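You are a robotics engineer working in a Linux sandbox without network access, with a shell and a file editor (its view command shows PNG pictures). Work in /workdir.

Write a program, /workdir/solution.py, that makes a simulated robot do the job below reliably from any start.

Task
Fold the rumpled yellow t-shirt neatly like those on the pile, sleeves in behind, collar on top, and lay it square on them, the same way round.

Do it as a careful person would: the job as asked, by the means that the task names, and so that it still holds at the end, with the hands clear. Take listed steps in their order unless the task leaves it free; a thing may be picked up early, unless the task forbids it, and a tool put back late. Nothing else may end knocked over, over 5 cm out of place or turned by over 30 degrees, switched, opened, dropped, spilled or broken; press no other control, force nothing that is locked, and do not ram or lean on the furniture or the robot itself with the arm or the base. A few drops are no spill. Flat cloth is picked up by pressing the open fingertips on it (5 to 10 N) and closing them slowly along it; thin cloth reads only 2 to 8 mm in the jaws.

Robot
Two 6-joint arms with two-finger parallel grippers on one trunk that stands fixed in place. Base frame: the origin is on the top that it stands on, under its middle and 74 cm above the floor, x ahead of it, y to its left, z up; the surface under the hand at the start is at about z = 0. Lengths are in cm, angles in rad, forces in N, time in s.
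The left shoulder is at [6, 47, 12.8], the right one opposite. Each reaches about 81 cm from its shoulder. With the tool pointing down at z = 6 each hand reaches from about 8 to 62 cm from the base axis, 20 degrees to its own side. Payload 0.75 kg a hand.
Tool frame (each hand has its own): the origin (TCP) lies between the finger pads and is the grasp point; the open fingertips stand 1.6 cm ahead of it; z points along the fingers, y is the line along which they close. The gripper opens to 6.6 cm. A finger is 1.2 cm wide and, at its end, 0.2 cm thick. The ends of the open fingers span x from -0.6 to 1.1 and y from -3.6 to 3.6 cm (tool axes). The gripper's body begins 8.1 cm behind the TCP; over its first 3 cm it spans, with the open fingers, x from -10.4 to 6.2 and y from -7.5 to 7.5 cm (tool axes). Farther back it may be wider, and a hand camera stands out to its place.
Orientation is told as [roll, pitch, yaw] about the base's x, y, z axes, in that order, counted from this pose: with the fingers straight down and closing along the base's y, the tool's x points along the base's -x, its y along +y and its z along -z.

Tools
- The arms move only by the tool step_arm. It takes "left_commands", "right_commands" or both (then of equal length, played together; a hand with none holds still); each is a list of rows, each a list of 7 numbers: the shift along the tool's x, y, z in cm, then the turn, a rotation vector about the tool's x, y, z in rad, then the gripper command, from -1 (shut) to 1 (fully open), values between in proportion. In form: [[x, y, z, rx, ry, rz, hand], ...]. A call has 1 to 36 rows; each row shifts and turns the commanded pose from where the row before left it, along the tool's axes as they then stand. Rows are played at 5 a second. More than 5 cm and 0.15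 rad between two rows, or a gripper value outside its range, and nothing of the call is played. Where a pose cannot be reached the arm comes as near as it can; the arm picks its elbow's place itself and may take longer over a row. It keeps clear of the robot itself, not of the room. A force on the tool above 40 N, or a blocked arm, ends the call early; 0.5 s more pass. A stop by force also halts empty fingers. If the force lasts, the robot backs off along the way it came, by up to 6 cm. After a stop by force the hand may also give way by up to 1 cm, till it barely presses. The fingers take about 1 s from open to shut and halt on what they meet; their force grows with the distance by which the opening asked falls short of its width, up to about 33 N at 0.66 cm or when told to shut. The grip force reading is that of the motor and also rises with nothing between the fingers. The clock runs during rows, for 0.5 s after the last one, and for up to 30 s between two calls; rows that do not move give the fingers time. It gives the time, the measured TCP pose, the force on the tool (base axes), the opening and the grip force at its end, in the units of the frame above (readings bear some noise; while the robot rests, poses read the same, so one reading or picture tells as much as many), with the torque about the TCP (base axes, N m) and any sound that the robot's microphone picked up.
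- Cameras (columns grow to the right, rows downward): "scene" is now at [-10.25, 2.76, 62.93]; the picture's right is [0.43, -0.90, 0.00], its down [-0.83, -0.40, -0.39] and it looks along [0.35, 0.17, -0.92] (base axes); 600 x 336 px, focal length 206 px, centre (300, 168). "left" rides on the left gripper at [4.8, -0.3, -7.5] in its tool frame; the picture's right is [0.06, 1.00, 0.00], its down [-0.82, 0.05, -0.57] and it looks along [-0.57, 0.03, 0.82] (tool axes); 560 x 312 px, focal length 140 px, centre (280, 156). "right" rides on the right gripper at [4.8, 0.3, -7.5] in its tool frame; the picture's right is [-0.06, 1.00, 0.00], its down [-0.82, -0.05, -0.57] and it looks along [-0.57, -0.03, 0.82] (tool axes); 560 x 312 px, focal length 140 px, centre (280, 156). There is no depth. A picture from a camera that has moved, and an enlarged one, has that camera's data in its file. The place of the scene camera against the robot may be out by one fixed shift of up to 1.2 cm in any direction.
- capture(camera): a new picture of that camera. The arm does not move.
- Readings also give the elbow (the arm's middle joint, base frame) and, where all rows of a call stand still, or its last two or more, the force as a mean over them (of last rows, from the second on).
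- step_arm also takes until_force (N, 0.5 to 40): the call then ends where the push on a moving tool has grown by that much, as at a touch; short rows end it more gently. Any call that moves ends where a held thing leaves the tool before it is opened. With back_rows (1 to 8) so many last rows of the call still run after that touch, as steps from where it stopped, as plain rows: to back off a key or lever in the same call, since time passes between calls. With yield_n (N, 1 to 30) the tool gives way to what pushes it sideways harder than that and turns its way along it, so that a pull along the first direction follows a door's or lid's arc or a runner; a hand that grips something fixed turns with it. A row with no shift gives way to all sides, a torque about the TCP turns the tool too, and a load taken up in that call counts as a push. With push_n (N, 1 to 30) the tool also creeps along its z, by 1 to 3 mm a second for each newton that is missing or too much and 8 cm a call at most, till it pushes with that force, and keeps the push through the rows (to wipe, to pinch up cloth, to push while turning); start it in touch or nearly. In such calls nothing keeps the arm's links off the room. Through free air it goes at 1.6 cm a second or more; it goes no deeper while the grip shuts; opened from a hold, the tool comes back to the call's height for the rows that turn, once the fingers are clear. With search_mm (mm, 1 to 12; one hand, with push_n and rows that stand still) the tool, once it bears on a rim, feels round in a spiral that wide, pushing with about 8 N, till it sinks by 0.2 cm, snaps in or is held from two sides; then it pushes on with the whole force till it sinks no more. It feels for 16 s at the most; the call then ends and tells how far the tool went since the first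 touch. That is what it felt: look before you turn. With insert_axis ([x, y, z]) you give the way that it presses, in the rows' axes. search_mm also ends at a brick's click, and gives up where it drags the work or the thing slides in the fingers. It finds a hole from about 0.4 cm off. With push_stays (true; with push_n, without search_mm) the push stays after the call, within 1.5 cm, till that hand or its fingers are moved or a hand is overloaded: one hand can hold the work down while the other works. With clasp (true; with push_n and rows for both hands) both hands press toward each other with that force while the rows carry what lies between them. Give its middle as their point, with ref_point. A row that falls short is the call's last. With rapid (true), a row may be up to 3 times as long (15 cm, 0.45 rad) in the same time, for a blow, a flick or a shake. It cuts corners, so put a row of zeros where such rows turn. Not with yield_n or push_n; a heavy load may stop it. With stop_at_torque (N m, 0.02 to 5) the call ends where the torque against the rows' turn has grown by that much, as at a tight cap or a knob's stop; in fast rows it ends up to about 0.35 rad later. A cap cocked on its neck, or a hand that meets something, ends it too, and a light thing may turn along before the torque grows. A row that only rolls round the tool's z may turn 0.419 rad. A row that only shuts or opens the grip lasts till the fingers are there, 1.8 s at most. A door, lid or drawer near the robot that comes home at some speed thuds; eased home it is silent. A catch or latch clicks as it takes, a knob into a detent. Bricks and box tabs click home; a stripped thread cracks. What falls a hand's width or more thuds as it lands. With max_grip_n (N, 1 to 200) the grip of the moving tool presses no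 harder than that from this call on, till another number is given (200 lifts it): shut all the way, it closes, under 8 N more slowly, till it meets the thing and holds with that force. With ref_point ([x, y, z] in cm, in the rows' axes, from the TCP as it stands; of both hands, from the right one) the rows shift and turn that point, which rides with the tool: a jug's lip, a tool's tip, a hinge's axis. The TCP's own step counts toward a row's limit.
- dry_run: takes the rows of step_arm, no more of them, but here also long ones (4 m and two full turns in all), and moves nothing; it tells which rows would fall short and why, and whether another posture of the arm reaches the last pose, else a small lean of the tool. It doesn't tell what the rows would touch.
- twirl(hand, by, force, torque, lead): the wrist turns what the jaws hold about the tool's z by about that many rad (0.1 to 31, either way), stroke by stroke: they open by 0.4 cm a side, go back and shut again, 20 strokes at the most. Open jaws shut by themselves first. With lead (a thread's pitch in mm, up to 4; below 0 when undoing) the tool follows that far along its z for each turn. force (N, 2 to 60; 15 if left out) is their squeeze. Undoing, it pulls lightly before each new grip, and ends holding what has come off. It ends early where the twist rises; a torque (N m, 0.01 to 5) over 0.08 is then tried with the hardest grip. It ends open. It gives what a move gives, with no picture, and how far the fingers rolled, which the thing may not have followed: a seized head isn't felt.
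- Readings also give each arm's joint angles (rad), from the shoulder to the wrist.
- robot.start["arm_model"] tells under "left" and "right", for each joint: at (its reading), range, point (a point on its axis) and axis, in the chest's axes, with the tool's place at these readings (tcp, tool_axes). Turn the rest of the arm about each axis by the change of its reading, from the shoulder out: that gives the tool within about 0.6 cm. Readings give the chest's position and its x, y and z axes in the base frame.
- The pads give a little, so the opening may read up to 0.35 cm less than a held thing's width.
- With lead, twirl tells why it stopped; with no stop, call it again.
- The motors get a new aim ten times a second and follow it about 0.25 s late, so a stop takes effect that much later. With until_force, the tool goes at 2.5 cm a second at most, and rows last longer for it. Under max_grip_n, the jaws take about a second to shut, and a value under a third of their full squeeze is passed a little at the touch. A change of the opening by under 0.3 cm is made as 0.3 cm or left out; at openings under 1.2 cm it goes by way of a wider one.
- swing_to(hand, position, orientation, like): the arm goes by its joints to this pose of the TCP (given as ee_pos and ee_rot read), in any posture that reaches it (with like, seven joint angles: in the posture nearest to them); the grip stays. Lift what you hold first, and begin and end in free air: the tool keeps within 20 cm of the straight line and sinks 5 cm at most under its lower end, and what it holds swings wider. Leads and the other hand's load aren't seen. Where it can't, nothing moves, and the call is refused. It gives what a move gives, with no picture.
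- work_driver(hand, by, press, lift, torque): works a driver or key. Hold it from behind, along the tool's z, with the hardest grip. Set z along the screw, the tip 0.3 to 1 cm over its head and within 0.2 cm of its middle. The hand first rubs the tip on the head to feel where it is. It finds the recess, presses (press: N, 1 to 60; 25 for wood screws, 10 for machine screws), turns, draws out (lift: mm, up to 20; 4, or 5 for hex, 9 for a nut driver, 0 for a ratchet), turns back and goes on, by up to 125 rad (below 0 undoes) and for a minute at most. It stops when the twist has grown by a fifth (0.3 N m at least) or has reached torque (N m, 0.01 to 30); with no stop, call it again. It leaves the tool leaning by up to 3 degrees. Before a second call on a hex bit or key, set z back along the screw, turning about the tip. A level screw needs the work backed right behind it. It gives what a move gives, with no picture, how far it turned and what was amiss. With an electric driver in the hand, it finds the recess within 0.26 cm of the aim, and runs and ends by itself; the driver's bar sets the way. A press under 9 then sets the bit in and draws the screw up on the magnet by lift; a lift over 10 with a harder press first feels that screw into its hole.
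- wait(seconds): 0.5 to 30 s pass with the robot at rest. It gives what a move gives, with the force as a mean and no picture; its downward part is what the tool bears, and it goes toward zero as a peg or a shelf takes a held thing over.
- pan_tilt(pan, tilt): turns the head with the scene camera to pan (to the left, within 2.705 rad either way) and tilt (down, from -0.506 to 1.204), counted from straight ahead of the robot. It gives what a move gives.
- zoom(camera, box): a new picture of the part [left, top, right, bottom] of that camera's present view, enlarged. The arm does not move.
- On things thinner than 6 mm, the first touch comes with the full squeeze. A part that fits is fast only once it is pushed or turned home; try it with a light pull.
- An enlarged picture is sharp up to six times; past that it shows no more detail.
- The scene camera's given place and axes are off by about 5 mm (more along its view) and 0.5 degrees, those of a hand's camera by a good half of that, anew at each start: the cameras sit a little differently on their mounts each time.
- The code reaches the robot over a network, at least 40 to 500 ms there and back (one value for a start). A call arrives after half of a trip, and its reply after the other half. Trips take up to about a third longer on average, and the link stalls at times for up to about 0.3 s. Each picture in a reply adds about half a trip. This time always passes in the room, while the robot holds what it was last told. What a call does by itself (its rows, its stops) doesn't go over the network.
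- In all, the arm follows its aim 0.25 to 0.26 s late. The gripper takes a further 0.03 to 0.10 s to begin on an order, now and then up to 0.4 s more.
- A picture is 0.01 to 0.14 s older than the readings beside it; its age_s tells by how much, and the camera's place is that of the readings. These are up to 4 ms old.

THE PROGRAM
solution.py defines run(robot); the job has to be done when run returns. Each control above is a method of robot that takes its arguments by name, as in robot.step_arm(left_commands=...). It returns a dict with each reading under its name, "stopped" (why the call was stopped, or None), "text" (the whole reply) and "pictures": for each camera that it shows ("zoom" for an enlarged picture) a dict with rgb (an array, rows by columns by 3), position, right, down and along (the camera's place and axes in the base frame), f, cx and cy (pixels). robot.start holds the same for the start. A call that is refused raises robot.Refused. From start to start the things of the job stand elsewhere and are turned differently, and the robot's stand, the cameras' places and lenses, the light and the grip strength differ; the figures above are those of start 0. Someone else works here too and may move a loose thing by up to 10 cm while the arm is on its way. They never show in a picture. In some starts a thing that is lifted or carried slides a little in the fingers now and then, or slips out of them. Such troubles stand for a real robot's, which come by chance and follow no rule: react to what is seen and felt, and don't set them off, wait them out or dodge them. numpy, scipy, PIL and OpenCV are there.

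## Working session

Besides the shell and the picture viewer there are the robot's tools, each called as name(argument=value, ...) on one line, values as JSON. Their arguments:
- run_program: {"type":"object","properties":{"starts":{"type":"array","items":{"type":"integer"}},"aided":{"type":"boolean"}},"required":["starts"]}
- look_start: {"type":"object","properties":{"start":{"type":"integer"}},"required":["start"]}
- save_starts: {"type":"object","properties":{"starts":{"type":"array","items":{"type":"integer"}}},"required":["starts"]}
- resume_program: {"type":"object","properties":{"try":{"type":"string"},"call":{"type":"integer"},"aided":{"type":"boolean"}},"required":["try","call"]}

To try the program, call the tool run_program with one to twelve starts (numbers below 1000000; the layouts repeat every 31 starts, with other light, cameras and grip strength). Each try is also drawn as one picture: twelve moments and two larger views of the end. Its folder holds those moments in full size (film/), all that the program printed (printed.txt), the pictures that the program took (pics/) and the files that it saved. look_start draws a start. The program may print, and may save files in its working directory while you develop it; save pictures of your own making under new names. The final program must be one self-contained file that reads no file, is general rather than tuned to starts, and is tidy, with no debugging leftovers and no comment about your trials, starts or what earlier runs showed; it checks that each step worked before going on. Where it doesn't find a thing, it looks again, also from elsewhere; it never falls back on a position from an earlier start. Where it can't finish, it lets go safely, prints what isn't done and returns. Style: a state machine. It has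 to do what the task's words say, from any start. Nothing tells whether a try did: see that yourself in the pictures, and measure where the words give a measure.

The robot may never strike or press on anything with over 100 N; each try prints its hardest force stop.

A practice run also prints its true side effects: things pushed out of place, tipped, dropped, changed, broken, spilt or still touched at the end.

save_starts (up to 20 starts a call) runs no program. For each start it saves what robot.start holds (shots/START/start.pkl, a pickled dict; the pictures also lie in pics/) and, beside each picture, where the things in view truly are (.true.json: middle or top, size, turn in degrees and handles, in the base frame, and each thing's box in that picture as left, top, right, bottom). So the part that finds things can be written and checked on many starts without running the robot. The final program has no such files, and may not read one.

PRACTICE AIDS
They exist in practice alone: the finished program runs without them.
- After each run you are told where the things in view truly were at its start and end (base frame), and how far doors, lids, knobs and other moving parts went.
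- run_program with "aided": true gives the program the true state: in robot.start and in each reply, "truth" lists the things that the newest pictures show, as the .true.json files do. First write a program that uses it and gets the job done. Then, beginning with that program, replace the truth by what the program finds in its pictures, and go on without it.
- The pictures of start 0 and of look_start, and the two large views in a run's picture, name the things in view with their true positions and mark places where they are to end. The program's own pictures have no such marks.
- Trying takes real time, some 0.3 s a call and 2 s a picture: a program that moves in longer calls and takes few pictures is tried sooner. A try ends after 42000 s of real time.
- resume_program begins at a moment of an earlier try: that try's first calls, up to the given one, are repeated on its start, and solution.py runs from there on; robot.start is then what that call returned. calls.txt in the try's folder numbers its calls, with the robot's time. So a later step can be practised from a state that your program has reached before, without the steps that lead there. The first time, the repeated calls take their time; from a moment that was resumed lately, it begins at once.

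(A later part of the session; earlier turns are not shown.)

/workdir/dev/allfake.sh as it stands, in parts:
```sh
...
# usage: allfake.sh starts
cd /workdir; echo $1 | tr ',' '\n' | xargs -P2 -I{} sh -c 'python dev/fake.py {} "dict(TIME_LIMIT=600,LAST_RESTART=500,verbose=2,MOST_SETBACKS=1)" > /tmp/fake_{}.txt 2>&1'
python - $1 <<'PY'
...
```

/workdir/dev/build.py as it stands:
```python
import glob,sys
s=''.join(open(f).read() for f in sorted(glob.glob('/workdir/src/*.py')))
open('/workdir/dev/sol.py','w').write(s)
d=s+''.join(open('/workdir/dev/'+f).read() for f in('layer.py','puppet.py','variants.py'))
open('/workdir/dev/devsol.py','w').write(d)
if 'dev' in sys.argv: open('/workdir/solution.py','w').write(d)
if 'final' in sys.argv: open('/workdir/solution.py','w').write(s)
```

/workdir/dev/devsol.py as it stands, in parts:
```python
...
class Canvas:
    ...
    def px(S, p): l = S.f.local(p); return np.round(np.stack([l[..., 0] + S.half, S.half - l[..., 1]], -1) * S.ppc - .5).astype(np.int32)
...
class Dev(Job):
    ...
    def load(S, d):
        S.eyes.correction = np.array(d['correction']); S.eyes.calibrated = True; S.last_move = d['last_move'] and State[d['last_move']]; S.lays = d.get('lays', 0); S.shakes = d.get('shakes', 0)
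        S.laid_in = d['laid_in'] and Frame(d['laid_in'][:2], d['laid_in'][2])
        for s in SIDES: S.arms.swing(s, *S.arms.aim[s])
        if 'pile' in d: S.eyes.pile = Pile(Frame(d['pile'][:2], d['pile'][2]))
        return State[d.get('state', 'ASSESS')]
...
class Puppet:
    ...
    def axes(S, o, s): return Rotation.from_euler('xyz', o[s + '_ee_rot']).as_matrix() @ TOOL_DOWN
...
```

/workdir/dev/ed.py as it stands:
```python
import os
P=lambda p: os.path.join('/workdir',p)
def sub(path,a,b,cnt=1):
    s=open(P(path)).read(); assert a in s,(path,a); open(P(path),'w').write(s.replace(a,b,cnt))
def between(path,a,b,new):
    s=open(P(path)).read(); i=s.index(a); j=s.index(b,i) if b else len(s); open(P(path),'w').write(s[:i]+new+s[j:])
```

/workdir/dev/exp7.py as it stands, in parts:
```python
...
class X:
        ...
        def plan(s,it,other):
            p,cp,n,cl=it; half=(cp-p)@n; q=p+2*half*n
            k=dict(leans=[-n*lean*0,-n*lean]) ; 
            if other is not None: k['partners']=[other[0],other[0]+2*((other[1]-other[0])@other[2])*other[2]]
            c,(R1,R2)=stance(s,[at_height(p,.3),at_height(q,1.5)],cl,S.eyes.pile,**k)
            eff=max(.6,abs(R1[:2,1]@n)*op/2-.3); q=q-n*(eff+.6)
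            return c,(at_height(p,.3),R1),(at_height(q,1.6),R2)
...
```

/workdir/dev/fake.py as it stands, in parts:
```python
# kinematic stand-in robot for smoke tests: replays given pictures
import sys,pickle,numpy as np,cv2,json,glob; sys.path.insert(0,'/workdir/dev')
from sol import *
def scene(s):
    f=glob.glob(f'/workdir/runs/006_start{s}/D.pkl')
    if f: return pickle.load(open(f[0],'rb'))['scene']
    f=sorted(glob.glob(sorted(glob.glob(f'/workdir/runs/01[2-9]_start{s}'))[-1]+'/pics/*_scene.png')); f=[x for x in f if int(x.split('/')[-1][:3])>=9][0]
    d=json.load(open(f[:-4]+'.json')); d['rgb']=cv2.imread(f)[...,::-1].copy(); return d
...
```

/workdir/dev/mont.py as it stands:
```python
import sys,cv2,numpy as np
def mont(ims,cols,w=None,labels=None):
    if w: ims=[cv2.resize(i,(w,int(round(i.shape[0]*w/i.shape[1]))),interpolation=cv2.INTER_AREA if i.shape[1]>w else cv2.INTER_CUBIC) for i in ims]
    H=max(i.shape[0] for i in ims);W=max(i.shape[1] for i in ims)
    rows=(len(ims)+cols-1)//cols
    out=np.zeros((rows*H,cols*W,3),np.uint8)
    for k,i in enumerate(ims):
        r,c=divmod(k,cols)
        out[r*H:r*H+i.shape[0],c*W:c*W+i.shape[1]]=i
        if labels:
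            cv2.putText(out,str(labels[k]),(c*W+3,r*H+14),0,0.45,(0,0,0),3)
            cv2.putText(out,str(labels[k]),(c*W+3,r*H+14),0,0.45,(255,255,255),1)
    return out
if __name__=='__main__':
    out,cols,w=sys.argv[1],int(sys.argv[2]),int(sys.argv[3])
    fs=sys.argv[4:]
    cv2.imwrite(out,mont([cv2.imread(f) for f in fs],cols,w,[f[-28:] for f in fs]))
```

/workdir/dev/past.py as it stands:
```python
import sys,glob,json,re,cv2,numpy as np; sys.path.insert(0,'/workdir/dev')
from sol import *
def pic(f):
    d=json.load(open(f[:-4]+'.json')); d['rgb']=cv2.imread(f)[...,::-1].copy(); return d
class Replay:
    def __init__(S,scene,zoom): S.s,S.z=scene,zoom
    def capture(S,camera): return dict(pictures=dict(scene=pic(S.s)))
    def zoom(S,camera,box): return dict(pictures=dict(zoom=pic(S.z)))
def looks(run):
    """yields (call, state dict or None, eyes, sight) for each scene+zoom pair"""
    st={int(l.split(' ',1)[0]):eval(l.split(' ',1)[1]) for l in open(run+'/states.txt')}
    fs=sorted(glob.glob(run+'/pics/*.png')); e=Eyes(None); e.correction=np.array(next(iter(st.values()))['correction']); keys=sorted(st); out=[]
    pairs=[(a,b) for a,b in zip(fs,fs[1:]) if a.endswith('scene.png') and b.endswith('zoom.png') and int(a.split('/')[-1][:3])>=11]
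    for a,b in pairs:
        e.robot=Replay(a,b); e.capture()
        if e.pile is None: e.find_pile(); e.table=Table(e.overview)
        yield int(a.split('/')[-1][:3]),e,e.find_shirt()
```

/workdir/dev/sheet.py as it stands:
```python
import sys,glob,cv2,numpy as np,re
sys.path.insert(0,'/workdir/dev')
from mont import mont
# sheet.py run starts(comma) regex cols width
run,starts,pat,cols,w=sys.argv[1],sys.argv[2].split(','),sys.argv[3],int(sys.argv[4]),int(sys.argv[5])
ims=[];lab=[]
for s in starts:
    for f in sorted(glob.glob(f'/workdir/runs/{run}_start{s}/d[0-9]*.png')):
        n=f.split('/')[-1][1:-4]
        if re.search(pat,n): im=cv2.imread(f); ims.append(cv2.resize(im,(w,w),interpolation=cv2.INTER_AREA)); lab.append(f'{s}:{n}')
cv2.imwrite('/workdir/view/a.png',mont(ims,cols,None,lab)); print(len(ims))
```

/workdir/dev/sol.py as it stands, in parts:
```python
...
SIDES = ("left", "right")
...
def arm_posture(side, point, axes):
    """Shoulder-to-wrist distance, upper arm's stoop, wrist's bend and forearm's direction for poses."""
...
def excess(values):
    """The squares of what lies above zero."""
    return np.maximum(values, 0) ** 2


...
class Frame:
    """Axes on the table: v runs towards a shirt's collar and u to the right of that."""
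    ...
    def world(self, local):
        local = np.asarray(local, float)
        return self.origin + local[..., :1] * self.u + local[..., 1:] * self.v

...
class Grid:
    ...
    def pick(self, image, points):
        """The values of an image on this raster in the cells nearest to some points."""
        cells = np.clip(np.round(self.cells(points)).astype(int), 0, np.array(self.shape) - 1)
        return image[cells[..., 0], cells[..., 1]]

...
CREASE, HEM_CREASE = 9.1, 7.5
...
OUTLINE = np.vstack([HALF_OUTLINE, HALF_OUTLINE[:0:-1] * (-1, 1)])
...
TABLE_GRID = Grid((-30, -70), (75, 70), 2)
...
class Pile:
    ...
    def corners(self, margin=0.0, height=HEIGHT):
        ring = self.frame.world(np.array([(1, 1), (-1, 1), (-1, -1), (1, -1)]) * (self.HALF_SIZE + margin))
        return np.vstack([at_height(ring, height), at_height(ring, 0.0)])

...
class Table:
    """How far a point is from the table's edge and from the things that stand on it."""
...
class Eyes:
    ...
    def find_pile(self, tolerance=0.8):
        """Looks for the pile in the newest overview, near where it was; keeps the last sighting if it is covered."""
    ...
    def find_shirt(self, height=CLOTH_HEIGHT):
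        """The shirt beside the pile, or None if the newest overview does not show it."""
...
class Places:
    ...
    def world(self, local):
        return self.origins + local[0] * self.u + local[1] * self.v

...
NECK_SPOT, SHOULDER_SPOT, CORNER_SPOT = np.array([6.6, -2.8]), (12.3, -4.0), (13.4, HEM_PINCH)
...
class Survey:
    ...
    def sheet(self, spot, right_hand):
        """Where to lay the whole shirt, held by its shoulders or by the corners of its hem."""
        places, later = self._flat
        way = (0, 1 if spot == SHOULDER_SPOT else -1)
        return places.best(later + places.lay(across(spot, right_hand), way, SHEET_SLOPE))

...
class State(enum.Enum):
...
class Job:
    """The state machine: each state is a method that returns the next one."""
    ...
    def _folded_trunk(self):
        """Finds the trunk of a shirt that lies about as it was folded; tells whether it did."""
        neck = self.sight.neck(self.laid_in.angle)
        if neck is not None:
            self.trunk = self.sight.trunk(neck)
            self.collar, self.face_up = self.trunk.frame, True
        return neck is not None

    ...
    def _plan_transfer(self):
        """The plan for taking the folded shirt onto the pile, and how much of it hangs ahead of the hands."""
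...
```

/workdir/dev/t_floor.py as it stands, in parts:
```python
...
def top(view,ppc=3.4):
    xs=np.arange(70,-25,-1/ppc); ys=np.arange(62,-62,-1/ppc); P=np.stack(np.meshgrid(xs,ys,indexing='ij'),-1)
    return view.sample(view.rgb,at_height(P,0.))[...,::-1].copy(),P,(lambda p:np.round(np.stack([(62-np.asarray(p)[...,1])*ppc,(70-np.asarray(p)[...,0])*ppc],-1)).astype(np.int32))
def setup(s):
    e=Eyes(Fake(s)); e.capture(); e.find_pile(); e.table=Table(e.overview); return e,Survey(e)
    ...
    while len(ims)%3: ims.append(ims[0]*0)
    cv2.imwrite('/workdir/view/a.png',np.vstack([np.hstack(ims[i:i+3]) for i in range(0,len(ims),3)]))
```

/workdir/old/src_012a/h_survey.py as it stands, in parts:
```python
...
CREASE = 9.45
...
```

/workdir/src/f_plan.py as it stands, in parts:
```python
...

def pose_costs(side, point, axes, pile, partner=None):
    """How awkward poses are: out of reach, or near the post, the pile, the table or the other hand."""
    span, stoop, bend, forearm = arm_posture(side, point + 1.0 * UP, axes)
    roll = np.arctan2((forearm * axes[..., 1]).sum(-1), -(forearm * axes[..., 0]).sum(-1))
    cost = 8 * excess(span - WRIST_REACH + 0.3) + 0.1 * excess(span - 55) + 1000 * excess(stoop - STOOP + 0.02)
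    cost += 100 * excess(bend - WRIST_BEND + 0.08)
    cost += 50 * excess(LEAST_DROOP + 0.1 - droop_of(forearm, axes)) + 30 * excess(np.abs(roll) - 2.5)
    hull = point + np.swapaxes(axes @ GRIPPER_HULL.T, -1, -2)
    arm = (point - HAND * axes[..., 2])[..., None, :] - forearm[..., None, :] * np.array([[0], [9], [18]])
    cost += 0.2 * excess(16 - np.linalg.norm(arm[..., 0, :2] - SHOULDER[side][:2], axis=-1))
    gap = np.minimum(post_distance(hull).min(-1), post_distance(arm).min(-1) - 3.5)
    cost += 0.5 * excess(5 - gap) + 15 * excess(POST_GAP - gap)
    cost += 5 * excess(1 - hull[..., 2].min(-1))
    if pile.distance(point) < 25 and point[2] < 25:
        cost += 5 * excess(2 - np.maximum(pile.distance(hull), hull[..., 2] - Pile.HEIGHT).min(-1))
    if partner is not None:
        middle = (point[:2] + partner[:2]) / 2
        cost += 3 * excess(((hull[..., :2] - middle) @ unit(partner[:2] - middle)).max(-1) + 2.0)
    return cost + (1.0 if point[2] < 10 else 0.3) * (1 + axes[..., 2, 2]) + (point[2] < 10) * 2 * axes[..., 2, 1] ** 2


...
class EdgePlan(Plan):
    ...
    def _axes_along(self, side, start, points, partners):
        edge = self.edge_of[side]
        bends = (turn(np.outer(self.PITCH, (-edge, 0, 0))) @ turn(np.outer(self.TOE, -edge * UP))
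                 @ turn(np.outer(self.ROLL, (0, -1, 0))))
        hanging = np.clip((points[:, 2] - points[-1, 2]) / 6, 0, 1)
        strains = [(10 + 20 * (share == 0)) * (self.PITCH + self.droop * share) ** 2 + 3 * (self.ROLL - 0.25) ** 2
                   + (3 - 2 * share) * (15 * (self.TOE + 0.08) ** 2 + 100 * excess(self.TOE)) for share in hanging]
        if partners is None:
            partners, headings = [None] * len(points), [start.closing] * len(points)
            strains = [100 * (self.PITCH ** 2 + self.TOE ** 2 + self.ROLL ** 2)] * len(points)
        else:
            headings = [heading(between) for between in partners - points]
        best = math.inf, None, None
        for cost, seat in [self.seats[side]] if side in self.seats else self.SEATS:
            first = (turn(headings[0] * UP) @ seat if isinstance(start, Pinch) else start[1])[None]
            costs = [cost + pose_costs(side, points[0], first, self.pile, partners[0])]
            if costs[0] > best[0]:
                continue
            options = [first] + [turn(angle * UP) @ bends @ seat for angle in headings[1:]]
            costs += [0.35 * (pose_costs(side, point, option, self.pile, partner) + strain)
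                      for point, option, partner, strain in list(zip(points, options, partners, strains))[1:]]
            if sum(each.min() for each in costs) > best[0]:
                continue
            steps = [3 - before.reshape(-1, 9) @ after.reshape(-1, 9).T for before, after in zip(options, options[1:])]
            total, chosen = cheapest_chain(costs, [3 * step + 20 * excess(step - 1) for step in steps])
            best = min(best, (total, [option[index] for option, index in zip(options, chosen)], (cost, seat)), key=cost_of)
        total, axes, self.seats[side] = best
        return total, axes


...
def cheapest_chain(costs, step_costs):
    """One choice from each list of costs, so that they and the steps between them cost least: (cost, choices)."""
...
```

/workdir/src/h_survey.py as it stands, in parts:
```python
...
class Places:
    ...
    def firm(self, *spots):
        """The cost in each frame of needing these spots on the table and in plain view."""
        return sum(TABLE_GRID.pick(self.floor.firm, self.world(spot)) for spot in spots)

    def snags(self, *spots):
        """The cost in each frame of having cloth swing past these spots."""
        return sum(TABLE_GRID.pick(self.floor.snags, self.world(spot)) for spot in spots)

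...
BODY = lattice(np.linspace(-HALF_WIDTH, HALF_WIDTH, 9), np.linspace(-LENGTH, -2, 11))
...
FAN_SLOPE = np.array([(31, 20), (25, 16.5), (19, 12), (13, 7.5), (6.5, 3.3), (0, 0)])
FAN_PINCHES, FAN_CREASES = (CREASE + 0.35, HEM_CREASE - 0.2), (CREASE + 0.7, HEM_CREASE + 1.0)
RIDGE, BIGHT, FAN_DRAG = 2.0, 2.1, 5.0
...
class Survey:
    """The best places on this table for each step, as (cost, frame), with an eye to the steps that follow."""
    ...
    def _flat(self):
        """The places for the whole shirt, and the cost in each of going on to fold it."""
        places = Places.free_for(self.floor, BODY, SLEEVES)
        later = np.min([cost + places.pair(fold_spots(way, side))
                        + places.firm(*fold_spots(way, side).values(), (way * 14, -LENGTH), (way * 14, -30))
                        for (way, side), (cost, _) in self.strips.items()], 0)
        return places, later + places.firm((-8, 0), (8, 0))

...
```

```bash
cd /workdir; python - <<'E'
import sys; sys.path.insert(0,'dev')
from ed import *
sub('dev/fake.py',"""    f=glob.glob(f'/workdir/runs/006_start{s}/D.pkl')
""","""    if s>=300:
        f=[x for x in sorted(glob.glob(sorted(glob.glob(f'/workdir/runs/03*_start{s}'))[-1]+'/pics/*_scene.png')) if int(x.split('/')[-1][:3])>=9][0]
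        d=json.load(open(f[:-4]+'.json')); d['rgb']=cv2.imread(f)[...,::-1].copy(); return d
    f=glob.glob(f'/workdir/runs/006_start{s}/D.pkl')
""")
E
cat > dev/t_sheet.py <<'E'
import sys; sys.path.insert(0,'/workdir/dev')
from t_floor import *
ims=[]
for s in map(int,sys.argv[1].split(',')):
    e,sv=setup(s); im,P,px=top(e.overview,4.2); c=TABLE_GRID.pick(sv.floor.firm,P); im=(im*.8).astype(np.uint8); im[c>6]=(im[c>6]*.6+(0,0,50)).astype(np.uint8)
    cv2.polylines(im,[px(e.pile.corners()[:4,:2])],True,(0,0,255),1); t=''
    for spot,col in((SHOULDER_SPOT,(255,255,0)),(CORNER_SPOT,(255,0,255))):
        h=min(SIDES,key=lambda h:sv.sheet(spot,h)[0]); c2,G=sv.sheet(spot,h); cv2.polylines(im,[px(G.world(OUTLINE))],True,col,1); t+=' %.0f %s %.0f'%(c2,G.world((0,-21)).round(),math.degrees(G.angle))
    k=min(sv.strips,key=lambda k:sv.strips[k][0]); cst,F=sv.strips[k]; cv2.polylines(im,[px(F.world([(-9,0),(9,0),(8,-43),(-8,-43)]))],True,(0,255,0),1)
    cv2.putText(im,f'{s} strip {cst:.0f}'+t,(5,15),0,.45,(255,255,255),1); ims.append(im); print(s,cst,t)
while len(ims)%3: ims.append(ims[0]*0)
cv2.imwrite('/workdir/view/a.png',np.vstack([np.hstack(ims[i:i+3]) for i in range(0,len(ims),3)]))
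E
python dev/t_sheet.py 313,1,10,328,333,19
```

```text
313 5.190514130197969  24 [ 28. -15.] -128 23 [ 30. -11.] -128
1 11.603342802701384  42 [ 26. -15.] -120 43 [ 26. -13.] -128
10 43.27104399674643  70 [ 28. -18.] -135 79 [ 30. -16.] -135
328 13.002660450180391  39 [ 24. -11.] -112 32 [24. -7.] -120
333 94.55308249736757  167 [ 17. -22.] 0 146 [ 15. -22.] -180
19 1.1717869088087234  3 [29. 12.] 172 3 [31.  6.] 0
```

View /workdir/view/a.png

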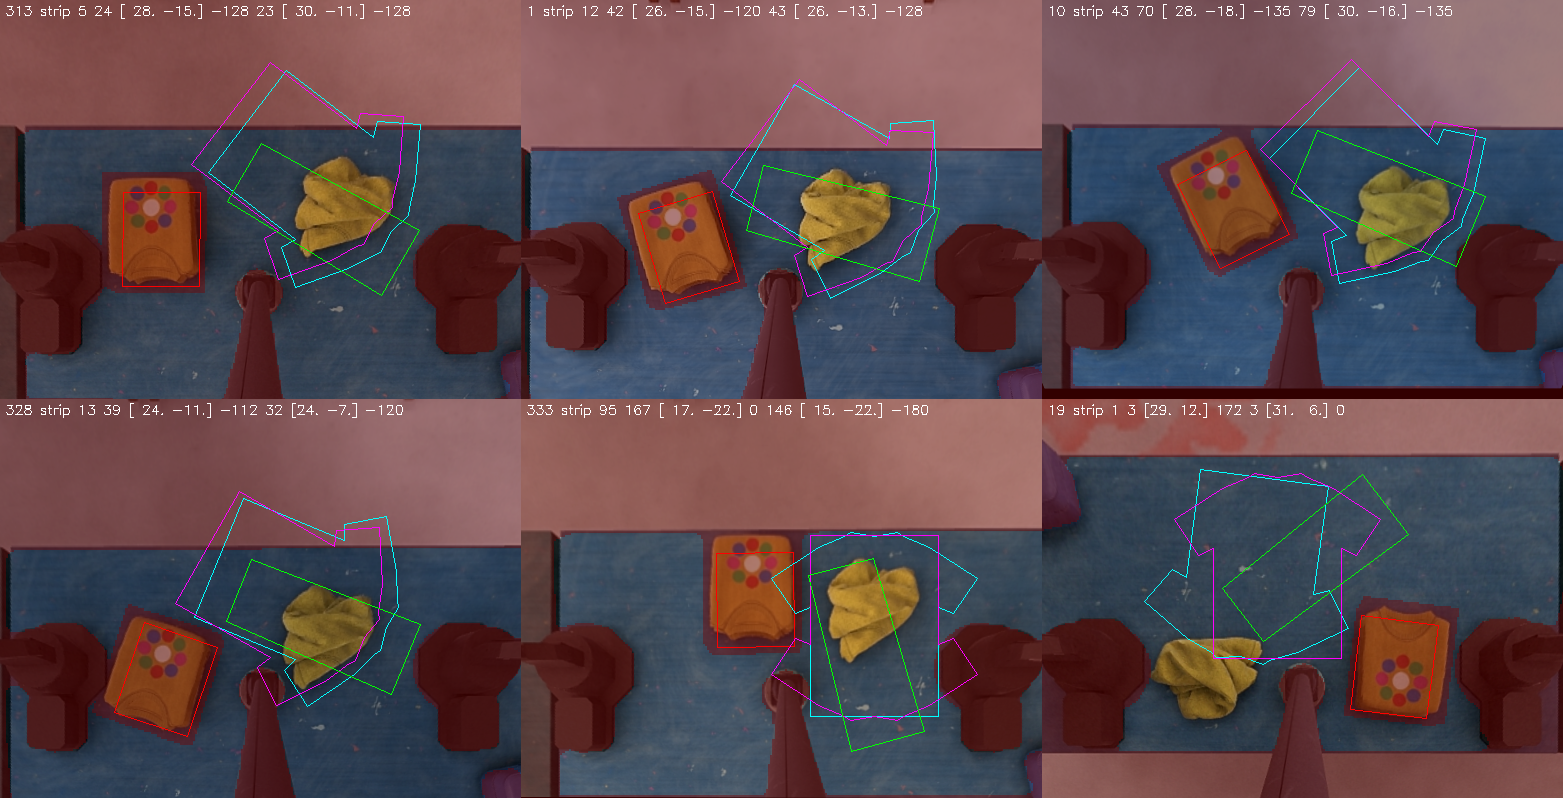

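```bash
cd /workdir; python - <<'E'
import sys; sys.path.insert(0,'dev')
from ed import *
h='src/h_survey.py'
sub(h,"(CREASE + 0.35, HEM_CREASE - 0.2), (CREASE + 0.7, HEM_CREASE + 1.0)","(CREASE + 0.55, HEM_CREASE - 0.1), (CREASE + 1.0, HEM_CREASE + 1.5)")
sub(h,"""    def snags(self, *spots):
""","""    def overhang(self, *spots):
        \"\"\"The cost in each frame of having these spots hang over the table's edge and pull the shirt askew.\"\"\"
        return sum(0.03 * excess(TABLE_GRID.pick(self.floor.edge, self.world(spot))) for spot in spots)

    def snags(self, *spots):
""")
sub(h,"return places, later + places.firm((-8, 0), (8, 0))","return places, later + places.firm((-8, 0), (8, 0)) + places.overhang(*BODY)")
E
python dev/build.py; python dev/t_sheet.py 313,1,10,328,333,19
```

```text
313 5.00330062264276  35 [ 24. -15.] -120 38 [ 17. -18.] -172
1 11.50154281986251  62 [ 22. -15.] -120 68 [ 22. -13.] -128
10 42.65086942226027  89 [ 26. -18.] -135 80 [ 17. -18.] -172
328 12.908016102514303  52 [ 22. -13.] -112 46 [22. -9.] -120
333 91.77268200655082  165 [ 17. -22.] 0 149 [ 15. -22.] -180
19 1.1716540973741076  3 [29. 12.] 172 3 [31.  6.] 0
```

View /workdir/view/a.png

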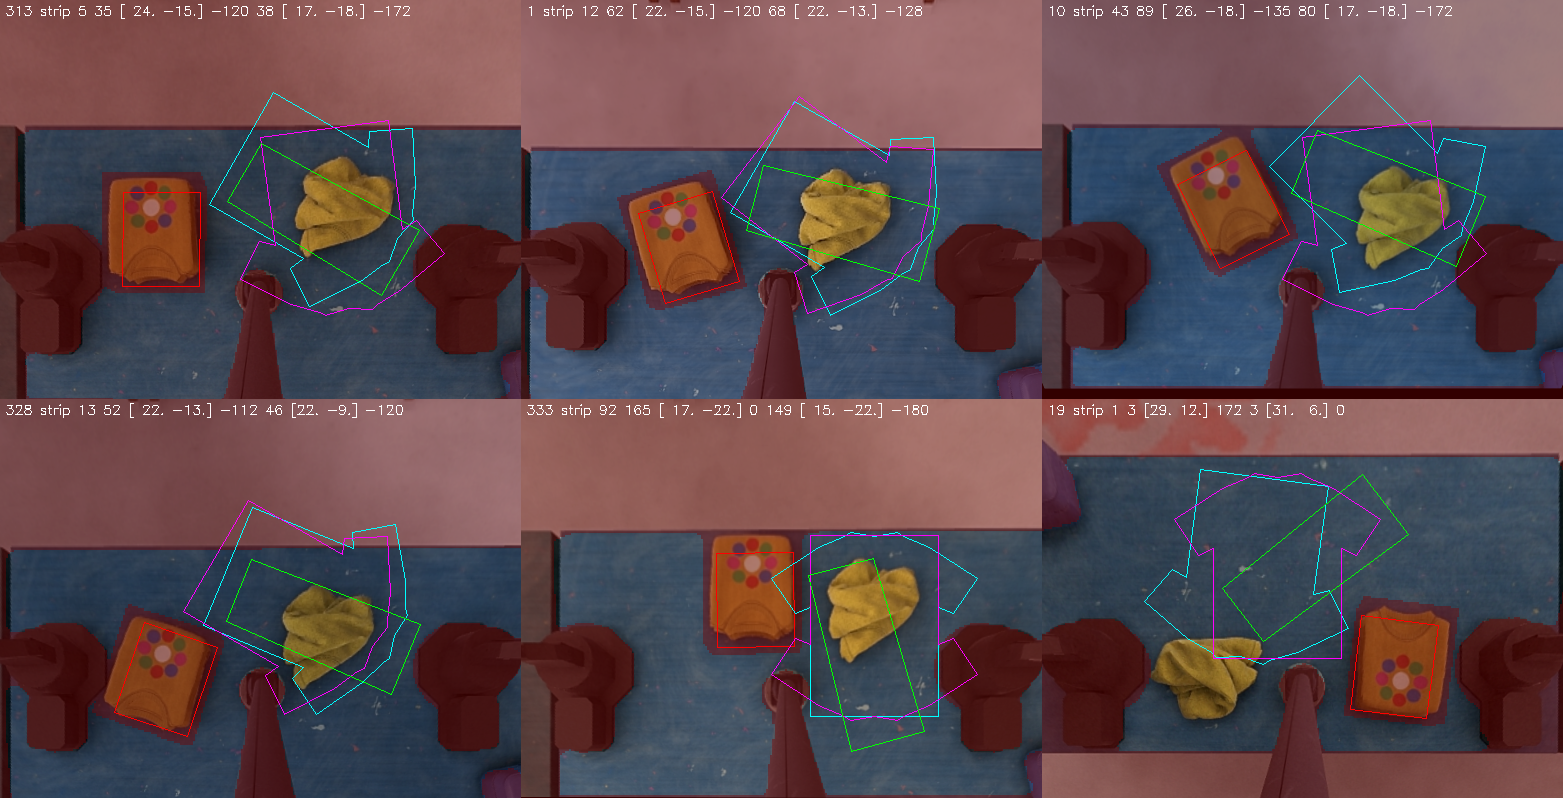

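```bash
cd /workdir; python dev/sheet.py 034 313 'look' 4 380
```

```text
9
```

View /workdir/view/a.png

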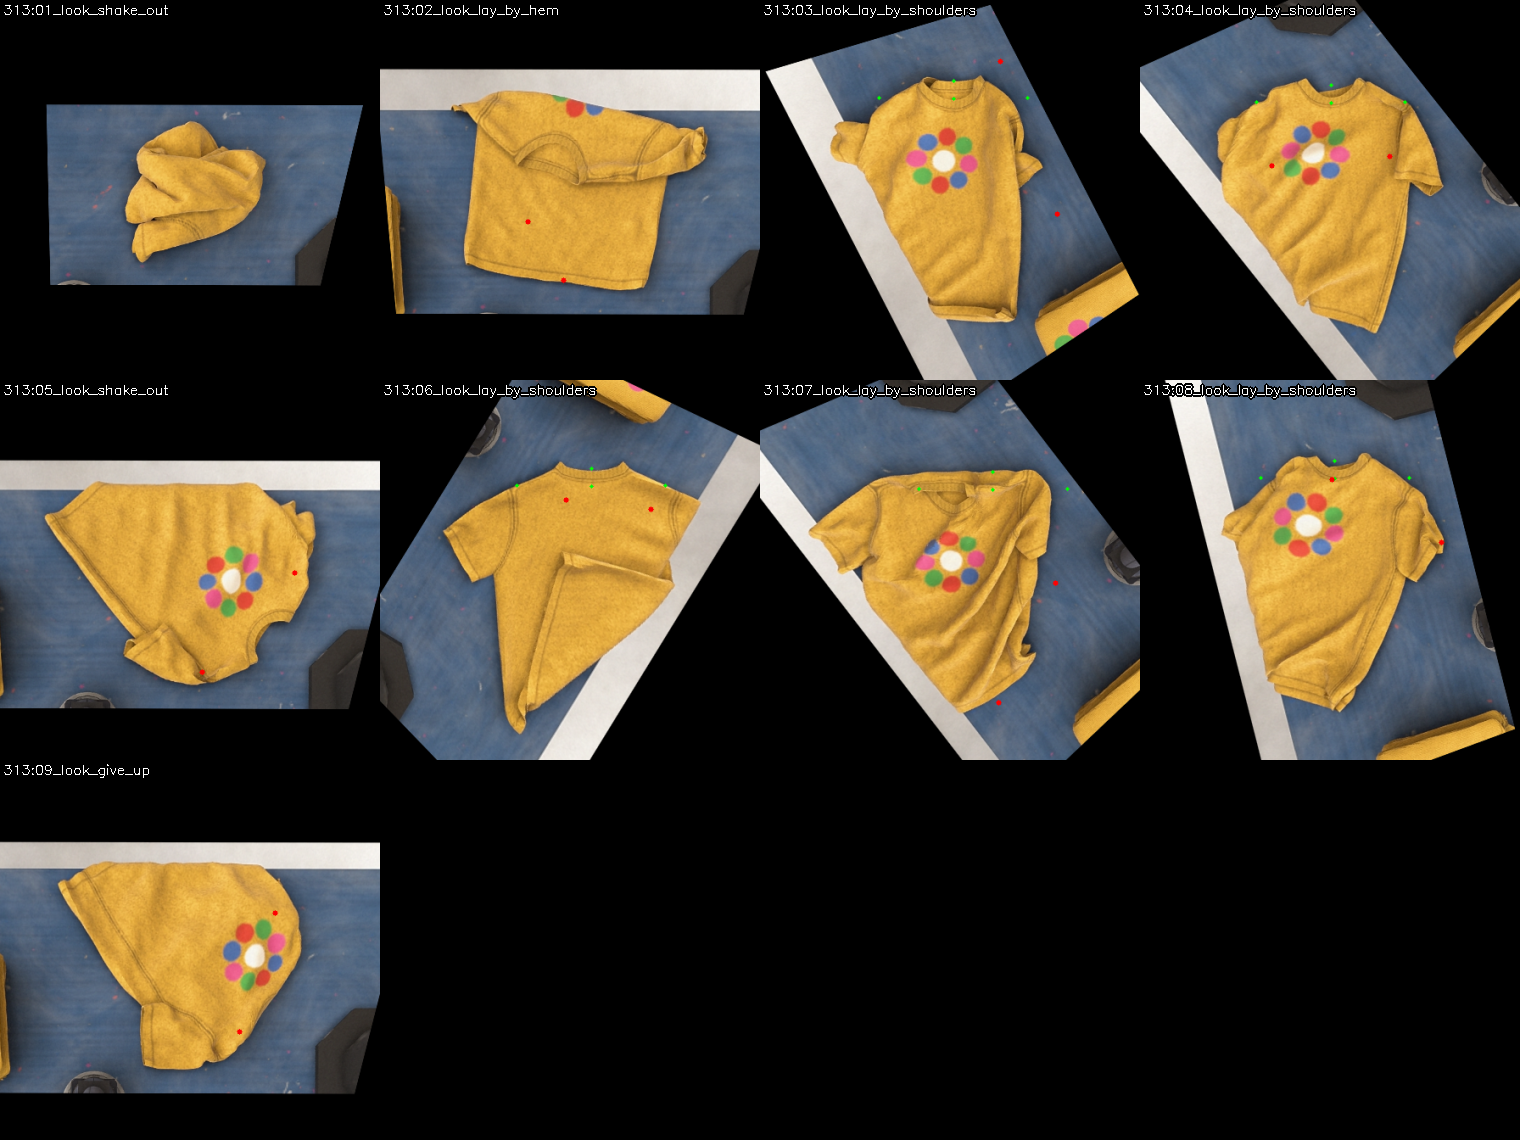

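```bash
cd /workdir; for w in 0.012 0.018 0.024; do sed -i -E "s/return sum\([0-9.]+ \* excess\(TABLE_GRID.pick\(self.floor.edge/return sum($w * excess(TABLE_GRID.pick(self.floor.edge/" src/h_survey.py; python dev/build.py; echo "w=$w"; python dev/t_sheet.py 313,1,10,328,18; done
```

```text
w=0.012
313 5.00330062264276  31 [ 26. -15.] -120 34 [ 28. -11.] -128
1 11.50154281986251  53 [ 24. -15.] -120 56 [ 24. -13.] -128
10 42.65086942226027  79 [ 28. -18.] -135 80 [ 17. -18.] -172
328 12.908016102514303  45 [ 24. -11.] -112 38 [22. -9.] -120
18 14.400858964693077  54 [ 24. -11.] -105 43 [22. -7.] -112
w=0.018
313 5.00330062264276  32 [ 26. -15.] -120 37 [26. -8.] -135
1 11.50154281986251  57 [ 22. -15.] -120 61 [ 22. -13.] -128
10 42.65086942226027  84 [ 26. -18.] -135 80 [ 17. -18.] -172
328 12.908016102514303  48 [ 24. -11.] -112 41 [22. -9.] -120
18 14.400858964693077  56 [ 22. -11.] -105 46 [22. -7.] -112
w=0.024
313 5.00330062264276  34 [ 24. -15.] -120 38 [ 17. -18.] -172
1 11.50154281986251  60 [ 22. -15.] -120 65 [ 22. -13.] -128
10 42.65086942226027  86 [ 26. -18.] -135 80 [ 17. -18.] -172
328 12.908016102514303  50 [ 22. -13.] -112 43 [22. -9.] -120
18 14.400858964693077  58 [ 22. -11.] -105 49 [20. -7.] -112
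```

```bash
cd /workdir; grep -vE "press|TEXT|truth" runs/034_start328/log.txt | cut -c1-300 | tail -32; grep -n "def arm_posture" -A32 src/a_geometry.py
```

```text
     laid [102] 178s/3798 r err[ 0.1 -0.2 -0. ] w0.39 | l err[ 0.  -0.1 -0. ] w0.34
[107] 184s/3847 look area 678 print 50 | len 41.3 top 1.1 hem(r 0.07 s 0.00) side-1(8.1..7.1 r 0.54 b 0.8) side1(8.8..7.8 r 0.66 b 2.0) print [ -1.6 -12.6] wr 0
 184 s  fold_in_half
[107] 184s/3847 FOLD_IN_HALF
   plan [0.0] 4.3 [] {'l': [(166, 20), (166, 48), (166, 12)], 'r': [(-24, 15), (-24, 12), (-24, 12)]} 0.3s
     carry [113] 198s/4018 l [  6.5 -22.9  11. ] lag[ 0.   0.4 -1.5] w0.65 q[ 1.6  0.7  1.  -0.   0.6 -1.8] | r [ 18.9 -28.4  12.9] lag[0.3 0.2 0.4] w0.44 q[ 0.8 -0.4  2.2  0.2  1.3  1.1]
     carry [115] 202s/4101 l [18.7  3.6  8.1] lag[ 0.3 -0.1 -0.9] w0.62 q[ 1.4  0.3  1.6 -0.2  1.1 -1.9] | r [30.5 -1.9  8.9] lag[ 0.1 -0.4 -0.1] w0.44 q[1.  0.6 1.1 0.2 1.5 1.4]
     carry [116] 204s/4145 l [20.5  8.8  2.1] lag[ 0.3 -0.  -0.3] w0.62 q[ 1.3  0.2  1.9 -0.2  0.8 -1.9] | r [32.6  3.5  1.4] lag[ 0.1 -0.4 -0.2] w0.44 q[1.  0.8 1.  0.2 1.2 1.4]
     laid [116] 204s/4145 l err[-0.   0.1  0.6] w0.62 | r err[ 0.   0.  -0.1] w0.44
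   packet State.SHIFT_PACKET stay 27.6 {'left': (7.8, array([3. , 1.2])), 'right': (119.8, array([-3. ,  2.4]))}
[121] 211s/4219 look area 398 print 58 | len 22.6 top 1.6 hem(r 0.06 s 0.01) side-1(8.3..7.5 r 0.22 b 0.2) side1(9.9..9.1 r 0.22 b 0.5) print [ -1.6 -13.7] wr 0
 211 s  shift_packet
[121] 211s/4219 SHIFT_PACKET
   plan [7.8, 119.8] 2.2 droop 0.00 ['left'] {'l': [(-124, 32), (-124, 32)]} 0.0s
     carry [131] 226s/4490 l [16.9  0.3  1.6] lag[ 1.3 -0.2  0.8] w0.91 q[ 1.6  0.4  1.8 -0.8  0.7 -0.1]
   packet State.LAY_ON_PILE stay 7.4 {'left': (18.2, array([5., 2.])), 'right': (39.3, array([-3. ,  2.4]))}
[137] 234s/4577 look area 410 print 59 | len 22.4 top 1.8 hem(r 0.09 s 0.05) side-1(9.4..8.6 r 0.21 b 0.3) side1(9.5..8.7 r 0.22 b 0.5) print [ -1.3 -13.8] wr 1
 234 s  lay_on_pile
[137] 234s/4577 LAY_ON_PILE
   plan [0.0, 8.0, 12.0, 24.0] 36.0 droop 0.53 [16.0] {'l': ['sw12/0', '41/-15/-0', '32/-30/-12', '32/15/-6'], 'r': ['sw24/0', '41/-30/-6', '50/15/6', '32/-0/-6']} 3.0s
     carry [155] 267s/5057 l [15.7 -1.9 21.7] lag[ 0.1 -0.  -0.7] w0.62 q[ 1.7  0.6  0.9 -0.8  1.8 -0.2] | r [25.5 -4.8 21.6] lag[ 0.2  0.4 -0.8] w0.52 q[0.8 0.3 1.3 0.7 1.6 2.2]
   find_pile err 0.51 shift 0.0
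   SETBACK [163] 275s/5173 l [ 2.7 21.7 25.5] w0.60 q[ 2.6 -0.5  2.3 -1.1  1.6 -0.2] | r [ 7.3  8.3 23.8] w0.47 q[1.4 0.2 1.6 0.7 0.7 3.1]
        setback: a hand fell short of its pose
 275 s  recover
[164] 275s/5175 RECOVER
 296 s  check_pile
[175] 296s/5403 CHECK_PILE
[179] 296s/5406 look area 217 print 34 collar 0.39 none hems []
[179] 296s/5407 GIVE_UP
Not done: the shirt does not lie neatly folded on the pile.
FINISHED [186] 305s/5416 setbacks 1
112:def arm_posture(side, point, axes):
113-    """Shoulder-to-wrist distance, upper arm's stoop, wrist's bend and forearm's direction for poses."""
114-    wrist = point - HAND * axes[..., 2] - SHOULDER[side]
115-    span = np.linalg.norm(wrist, axis=-1)
116-    inner = np.arccos(np.clip((span ** 2 + FOREARM ** 2 - UPPER_ARM ** 2) / (2 * span * FOREARM), -1, 1))
117-    slope = np.arctan2(np.hypot(wrist[..., 0], wrist[..., 1]), wrist[..., 2])
118-    forearm = at_height(unit(wrist[..., :2]) * np.sin(slope + inner)[..., None], np.cos(slope + inner))
119-    return span, slope - inner, np.arccos(np.clip((forearm * axes[..., 2]).sum(-1), -1, 1)), forearm
120-
121-
122-def droop_of(forearm, axes):
123-    """The sine of the angle by which tools point below their forearms; about zero the wrist has to spin round."""
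124-    return (np.cross(unit(np.cross(UP, forearm)), forearm) * axes[..., 2]).sum(-1)
125-
126-
127-def post_offset(points):
128-    """The vectors from the axis of the post that carries the head to some points."""
129-    along = POST_TOP - POST_FOOT
130-    return points - POST_FOOT - np.clip((points - POST_FOOT) @ along / (along @ along), 0, 1)[..., None] * along
131-
132-
133-def post_distance(points):
134-    """The distance of points from the head and its post."""
135-    return np.minimum(np.linalg.norm(post_offset(points), axis=-1) - POST_RADIUS, np.linalg.norm(points - HEAD, axis=-1) - HEAD_RADIUS)
136-
137-
138-def within_reach(side, point, axes):
139-    """The nearest pose in which the arm is not stretched out, its wrist is bent but not overbent and its hand clears the post."""
140-    for _ in range(200):
141-        span, stoop, bend, forearm = arm_posture(side, point, axes)
142-        slack = min(WRIST_REACH - span, 25 * (STOOP - stoop), 25 * (WRIST_BEND - bend))
143-        away, hull = unit(point - SHOULDER[side]), GRIPPER_HULL @ axes.T
144-        gaps = post_distance(point + hull)
```

```bash
cd /workdir; sed -i -E "s/return sum\([0-9.]+ \* excess\(TABLE_GRID.pick\(self.floor.edge/return sum(0.018 * excess(TABLE_GRID.pick(self.floor.edge/" src/h_survey.py; python dev/build.py; cat > dev/t_transfer.py <<'E'
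import sys; sys.path.insert(0,'/workdir/dev')
from past import *
import pickle
def job_at(run,n):
    st={int(l.split(' ',1)[0]):eval(l.split(' ',1)[1]) for l in open(run+'/states.txt')}
    fs=[f for f in sorted(glob.glob(run+'/pics/*.png'),key=lambda f:int(f.split('/')[-1].split('_')[0])) if not f.split('/')[-1].startswith('000')]
    calls=[l.split() for l in open(run+'/calls.txt') if re.match(r'\d+ ',l)]
    shots=[int(c[0]) for c in calls if c[-1] in('capture','zoom')]; F=dict(zip(shots,fs)); d=st[n]
    class R: start=pickle.load(open('/workdir/shots/25/start.pkl','rb'))
    j=Job(R); e=j.eyes; e.correction=np.array(d['correction']); k0=min(st)
    e.robot=Replay(F[max(k for k in F if k<k0 and F[k].endswith('scene.png'))],F[k0]); e.capture(); e.find_pile(); e.table=Table(e.overview); j.survey=Survey(e)
    e.robot=Replay(F[max(k for k in F if k<n and F[k].endswith('scene.png'))],F[n]); e.capture(); e.find_pile()
    j.last_move=d['last_move'] and State[d['last_move']]; j.laid_in=d['laid_in'] and Frame(d['laid_in'][:2],d['laid_in'][2]); j.sight=e.find_shirt(j.THICKNESS.get(j.last_move,.5)); return j
def rolls(plan):
    for s in SIDES:
        P=[plan.starts[s]]+[p for l in plan.legs for p in l[s]]; o=[]
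        for p,A in P:
            sp,_,b,f=arm_posture(s,p,A); o.append('%.1f/%.1f/%.0f'%(math.atan2(f@A[:,1],-f@A[:,0]),b,sp))
        print('    ',s[0],' '.join(o))
if __name__=='__main__':
  for a in sys.argv[1:]:
    s,n=a.split(':'); j=job_at(glob.glob('/workdir/runs/03[4-9]_start'+s)[0],int(n)); j._folded_trunk()
    def cheapest(options,kind,*a):
        for o in options:
            p=kind(j.eyes.pile,*o[1]); print(s,'landing',o[0],'cost %.0f'%p.cost); rolls(p)
    j._cheapest=cheapest; j._plan_transfer()
E
grep -E "look area|no plan" runs/034_start326/log.txt | cut -c1-170; python dev/t_transfer.py 328:137
```

```text
[12] 11s/32 look area 360 print 0 collar 0.34 none hems [52.5]
[36] 61s/1487 look area 902 print 13 collar 0.10 up hems [12.8, 15.8]
[51] 91s/2007 look area 1349 print 59 collar 0.23 up hems [0.9, 16.9]
[69] 124s/2452 look area 635 print 60 | len 42.5 top 1.4 hem(r 0.08 s -0.07) side-1(8.4..6.3 r 0.61 b 1.5) side1(8.2..6.1 r 0.23 b 0.3) print [  0.6 -13.3] wr 1
[83] 151s/2842 look area 361 print 60 | len 22.6 top 1.3 hem(r 0.15 s -0.02) side-1(9.5..7.8 r 0.19 b 0.4) side1(7.9..6.2 r 0.11 b 0.2) print [  0.7 -12.8] wr 0
   no plan [(0.0, 293.7), (8.0, 244.6), (12.0, 177.2), (24.0, 110.4)]
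[109] 206s/3571 look area 760 print 18 collar 0.37 up hems [5.0, 31.2]
[124] 238s/3979 look area 1123 print 49 collar 0.43 up hems [2.5, 10.5]
[139] 269s/4351 look area 1250 print 45 collar 0.27 up hems [0.2, 22.5]
[154] 300s/4679 look area 1400 print 58 collar 0.08 up hems [0.8, 27.6]
328 landing 0 cost 55
     l -0.3/0.9/40 -0.3/1.1/42 -0.0/1.6/51 0.3/1.8/57 0.3/1.7/51 0.3/1.6/41 0.4/1.7/35 0.3/1.9/33 0.3/1.8/30 0.2/1.8/24 0.2/1.6/20 0.2/1.3/17 2.6/1.0/20 2.6/0.9/20
     r 2.8/1.5/57 2.5/1.3/53 2.3/1.2/49 2.5/1.4/49 2.5/1.3/47 2.6/0.7/42 -2.2/0.5/47 -1.3/0.8/58 -1.3/0.9/59 -1.2/0.8/56 -1.1/1.0/58 -1.1/0.9/55 -1.1/0.9/55 -0.9/0.9/54
328 landing 8 cost 36
     l -0.3/1.0/43 -0.3/1.1/44 -0.0/1.6/52 0.2/1.8/57 0.2/1.6/51 -0.0/1.3/36 0.2/1.5/30 0.3/1.8/31 0.3/1.7/27 0.1/1.6/24 0.1/1.5/20 0.1/1.4/17 2.5/1.0/19 2.5/0.9/19
     r 2.5/1.8/59 2.6/1.8/58 2.3/1.6/55 2.2/1.6/51 2.3/1.4/49 2.4/1.0/44 -2.6/0.8/50 -1.6/0.6/56 -1.5/0.8/58 -1.6/0.7/55 -1.5/0.8/56 -1.6/0.7/54 -1.5/0.9/55 -1.6/0.8/54
328 landing 12 cost 35
     l -0.3/1.0/43 -0.3/1.1/44 -0.0/1.6/52 0.2/1.8/57 0.2/1.6/51 -0.0/1.3/36 0.2/1.5/31 0.3/1.8/31 0.3/1.7/28 0.3/1.6/24 0.2/1.5/21 0.2/1.3/17 2.5/1.0/20 2.5/0.9/19
     r 2.5/1.8/59 2.6/1.8/58 2.3/1.6/55 2.2/1.6/51 2.2/1.4/49 2.4/1.0/44 -2.6/0.8/50 -1.5/0.9/58 -1.5/0.8/57 -1.6/0.9/57 -1.5/1.0/58 -1.6/0.9/56 -1.7/0.8/54 -1.6/0.8/53
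328 landing 24 cost 31
     l -0.1/0.8/42 -0.2/1.0/43 0.2/1.5/51 0.3/1.6/55 0.4/1.5/49 0.3/1.2/37 0.5/1.4/32 0.6/1.7/29 0.5/1.6/26 0.5/1.5/23 0.5/1.3/19 2.6/1.1/20 2.6/1.0/20 2.6/0.9/19
     r 2.4/1.7/57 2.5/1.7/57 2.3/1.6/54 2.4/1.8/54 2.5/1.6/51 2.6/1.1/46 -2.6/0.8/48 -1.5/0.8/57 -1.5/0.7/55 -1.6/0.8/56 -1.6/1.0/57 -1.6/0.9/55 -1.7/0.8/54 -1.7/0.8/53
```

```bash
cd /workdir; python - <<'E'
import sys; sys.path.insert(0,'dev')
from ed import *
f='src/f_plan.py'
sub(f,"""def pose_costs(side, point, axes, pile, partner=None):""","""def wrist_roll(forearm, axes):
    \"\"\"The angle of the arm's last joint, which ends short of half a turn either way.\"\"\"
    return np.arctan2((forearm * axes[..., 1]).sum(-1), -(forearm * axes[..., 0]).sum(-1))


def pose_costs(side, point, axes, pile, partner=None):""")
sub(f,"""    roll = np.arctan2((forearm * axes[..., 1]).sum(-1), -(forearm * axes[..., 0]).sum(-1))
    cost = 8""","""    cost = 8""")
sub(f,"30 * excess(np.abs(roll) - 2.5)","30 * excess(np.abs(wrist_roll(forearm, axes)) - 2.5)")
sub(f,"""            total, chosen = cheapest_chain(costs, [3 * step + 20 * excess(step - 1) for step in steps])
""","""            rolls = [wrist_roll(arm_posture(side, point, option)[3], option) for point, option in zip(points, options)]
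            total, chosen = cheapest_chain(costs, [3 * step + 20 * excess(step - 1) + 30 * excess(np.abs(after - before[:, None]) - 1.5)
                                                   for step, before, after in zip(steps, rolls, rolls[1:])])
""")
E
python dev/build.py; python dev/t_transfer.py 328:137 326:83
```

```text
328 landing 0 cost 57
     l -0.3/0.9/40 -0.3/1.1/42 -0.0/1.6/51 0.3/1.8/57 0.3/1.7/51 0.3/1.6/41 0.4/1.7/35 0.3/1.9/33 0.3/1.8/30 0.2/1.8/24 0.2/1.6/20 0.2/1.3/17 1.7/0.7/18 2.6/0.9/20
     r -0.4/1.5/57 -0.3/1.5/56 -0.7/1.1/48 -0.6/1.3/49 -0.3/1.1/47 0.2/0.7/45 1.7/0.5/47 1.8/1.2/60 2.1/1.2/59 2.4/1.2/57 2.3/1.3/58 2.0/1.0/57 2.1/0.9/55 2.0/0.8/54
328 landing 8 cost 40
     l -0.3/1.0/43 -0.3/1.1/44 -0.0/1.6/52 0.2/1.8/57 0.2/1.6/51 -0.0/1.3/36 0.2/1.5/30 0.3/1.8/31 0.3/1.7/27 0.1/1.6/24 0.1/1.5/20 0.1/1.4/17 1.5/0.7/17 2.5/0.9/19
     r -0.7/1.8/59 -0.6/1.8/58 -0.7/1.6/54 -0.9/1.5/51 -0.6/1.3/49 -0.2/0.9/47 0.5/0.8/50 1.3/0.6/56 1.5/0.8/57 1.6/1.0/58 1.6/1.1/59 1.5/1.0/57 1.6/0.9/55 1.6/0.8/54
328 landing 12 cost 37
     l -0.3/1.0/43 -0.3/1.1/44 -0.0/1.6/52 0.2/1.8/57 0.2/1.6/51 -0.0/1.3/36 0.2/1.5/31 0.3/1.8/31 0.3/1.7/28 0.3/1.6/24 0.2/1.5/21 0.2/1.3/17 1.4/0.7/18 2.5/0.9/19
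     r -0.7/1.8/59 -0.6/1.8/58 -0.7/1.6/54 -0.9/1.5/51 -0.6/1.3/49 -0.2/0.9/47 0.7/0.7/49 1.5/0.9/58 1.5/0.8/57 1.5/1.0/57 1.6/1.0/58 1.5/0.9/56 1.5/0.8/54 1.6/0.8/53
328 landing 24 cost 32
     l -0.1/0.8/42 -0.2/1.0/43 0.2/1.5/51 0.3/1.6/55 0.4/1.5/49 0.3/1.2/37 0.5/1.4/32 0.6/1.7/29 0.5/1.6/26 0.5/1.5/23 0.5/1.3/19 2.0/0.8/19 2.6/1.0/20 2.6/0.9/19
     r -0.7/1.7/57 -0.6/1.7/57 -0.9/1.6/54 -0.8/1.8/54 -0.6/1.6/52 -0.1/1.2/49 0.8/0.9/50 1.4/0.8/57 1.6/1.0/58 1.5/0.9/56 1.6/1.0/57 1.5/0.9/55 1.5/0.8/54 1.4/0.8/53
326 landing 0 cost 295
     l -3.0/0.8/35 -2.7/0.5/32 -2.1/0.5/32 -1.8/0.8/39 -1.7/0.7/41 -1.4/0.6/46 -1.4/0.5/55 -0.9/0.1/64 -0.1/0.0/63 -0.7/0.2/61 0.8/0.1/59 -0.7/0.2/59 -0.7/0.4/58 -1.0/0.4/58
     r 0.5/0.4/39 0.4/0.6/39 0.5/1.2/46 0.7/1.5/53 0.7/1.5/50 0.6/1.5/45 0.5/1.7/42 0.3/1.9/44 0.2/1.8/41 0.1/1.7/37 0.0/1.6/33 -0.1/1.5/28 0.0/1.2/24 0.0/1.1/21
326 landing 8 cost 245
     l -3.0/0.8/34 -2.6/0.5/31 -2.0/0.4/31 -1.7/0.8/37 -1.7/0.6/39 -1.4/0.5/45 -1.4/0.4/53 -0.7/0.0/63 -1.4/0.2/63 -1.6/0.2/61 -1.3/0.1/60 -1.1/0.2/59 -1.0/0.3/59 -1.2/0.5/59
     r 0.4/0.5/40 0.4/0.6/41 0.4/1.0/45 0.7/1.5/53 0.6/1.5/50 0.5/1.5/44 0.4/1.6/41 0.2/1.8/42 0.2/1.7/39 0.1/1.6/36 -0.0/1.5/32 -0.2/1.3/26 -0.0/1.2/25 0.0/0.9/19
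326 landing 12 cost 177
     l -3.0/0.8/34 -2.6/0.5/31 -2.0/0.4/31 -1.7/0.8/37 -1.7/0.6/39 -1.3/0.5/45 -1.3/0.4/53 -0.6/0.1/62 -1.4/0.2/62 -1.3/0.0/60 -0.4/0.1/59 -0.5/0.2/58 -0.6/0.4/58 -0.6/0.5/58
     r 0.4/0.5/40 0.4/0.6/41 0.4/1.0/45 0.7/1.5/53 0.6/1.5/50 0.5/1.5/45 0.4/1.6/41 0.3/1.8/42 0.2/1.7/40 0.1/1.6/36 0.0/1.5/32 -0.1/1.3/26 0.0/1.2/25 0.1/0.9/20
326 landing 24 cost 112
     l -3.0/0.7/33 -2.6/0.4/31 -2.5/0.5/31 -2.0/0.7/36 -2.0/0.5/37 -1.6/0.3/42 -1.3/0.3/51 -1.5/0.2/61 -1.6/0.1/60 -1.0/0.1/60 -0.0/0.2/59 -0.4/0.2/58 -0.6/0.4/58 -0.2/0.4/57
     r 0.4/0.5/41 0.3/0.7/41 0.3/1.0/45 0.6/1.5/53 0.6/1.4/49 0.5/1.4/44 0.4/1.6/40 0.2/1.7/40 0.1/1.7/38 0.1/1.6/35 0.0/1.5/32 -0.2/1.3/26 0.0/1.0/23 0.0/0.9/20
```

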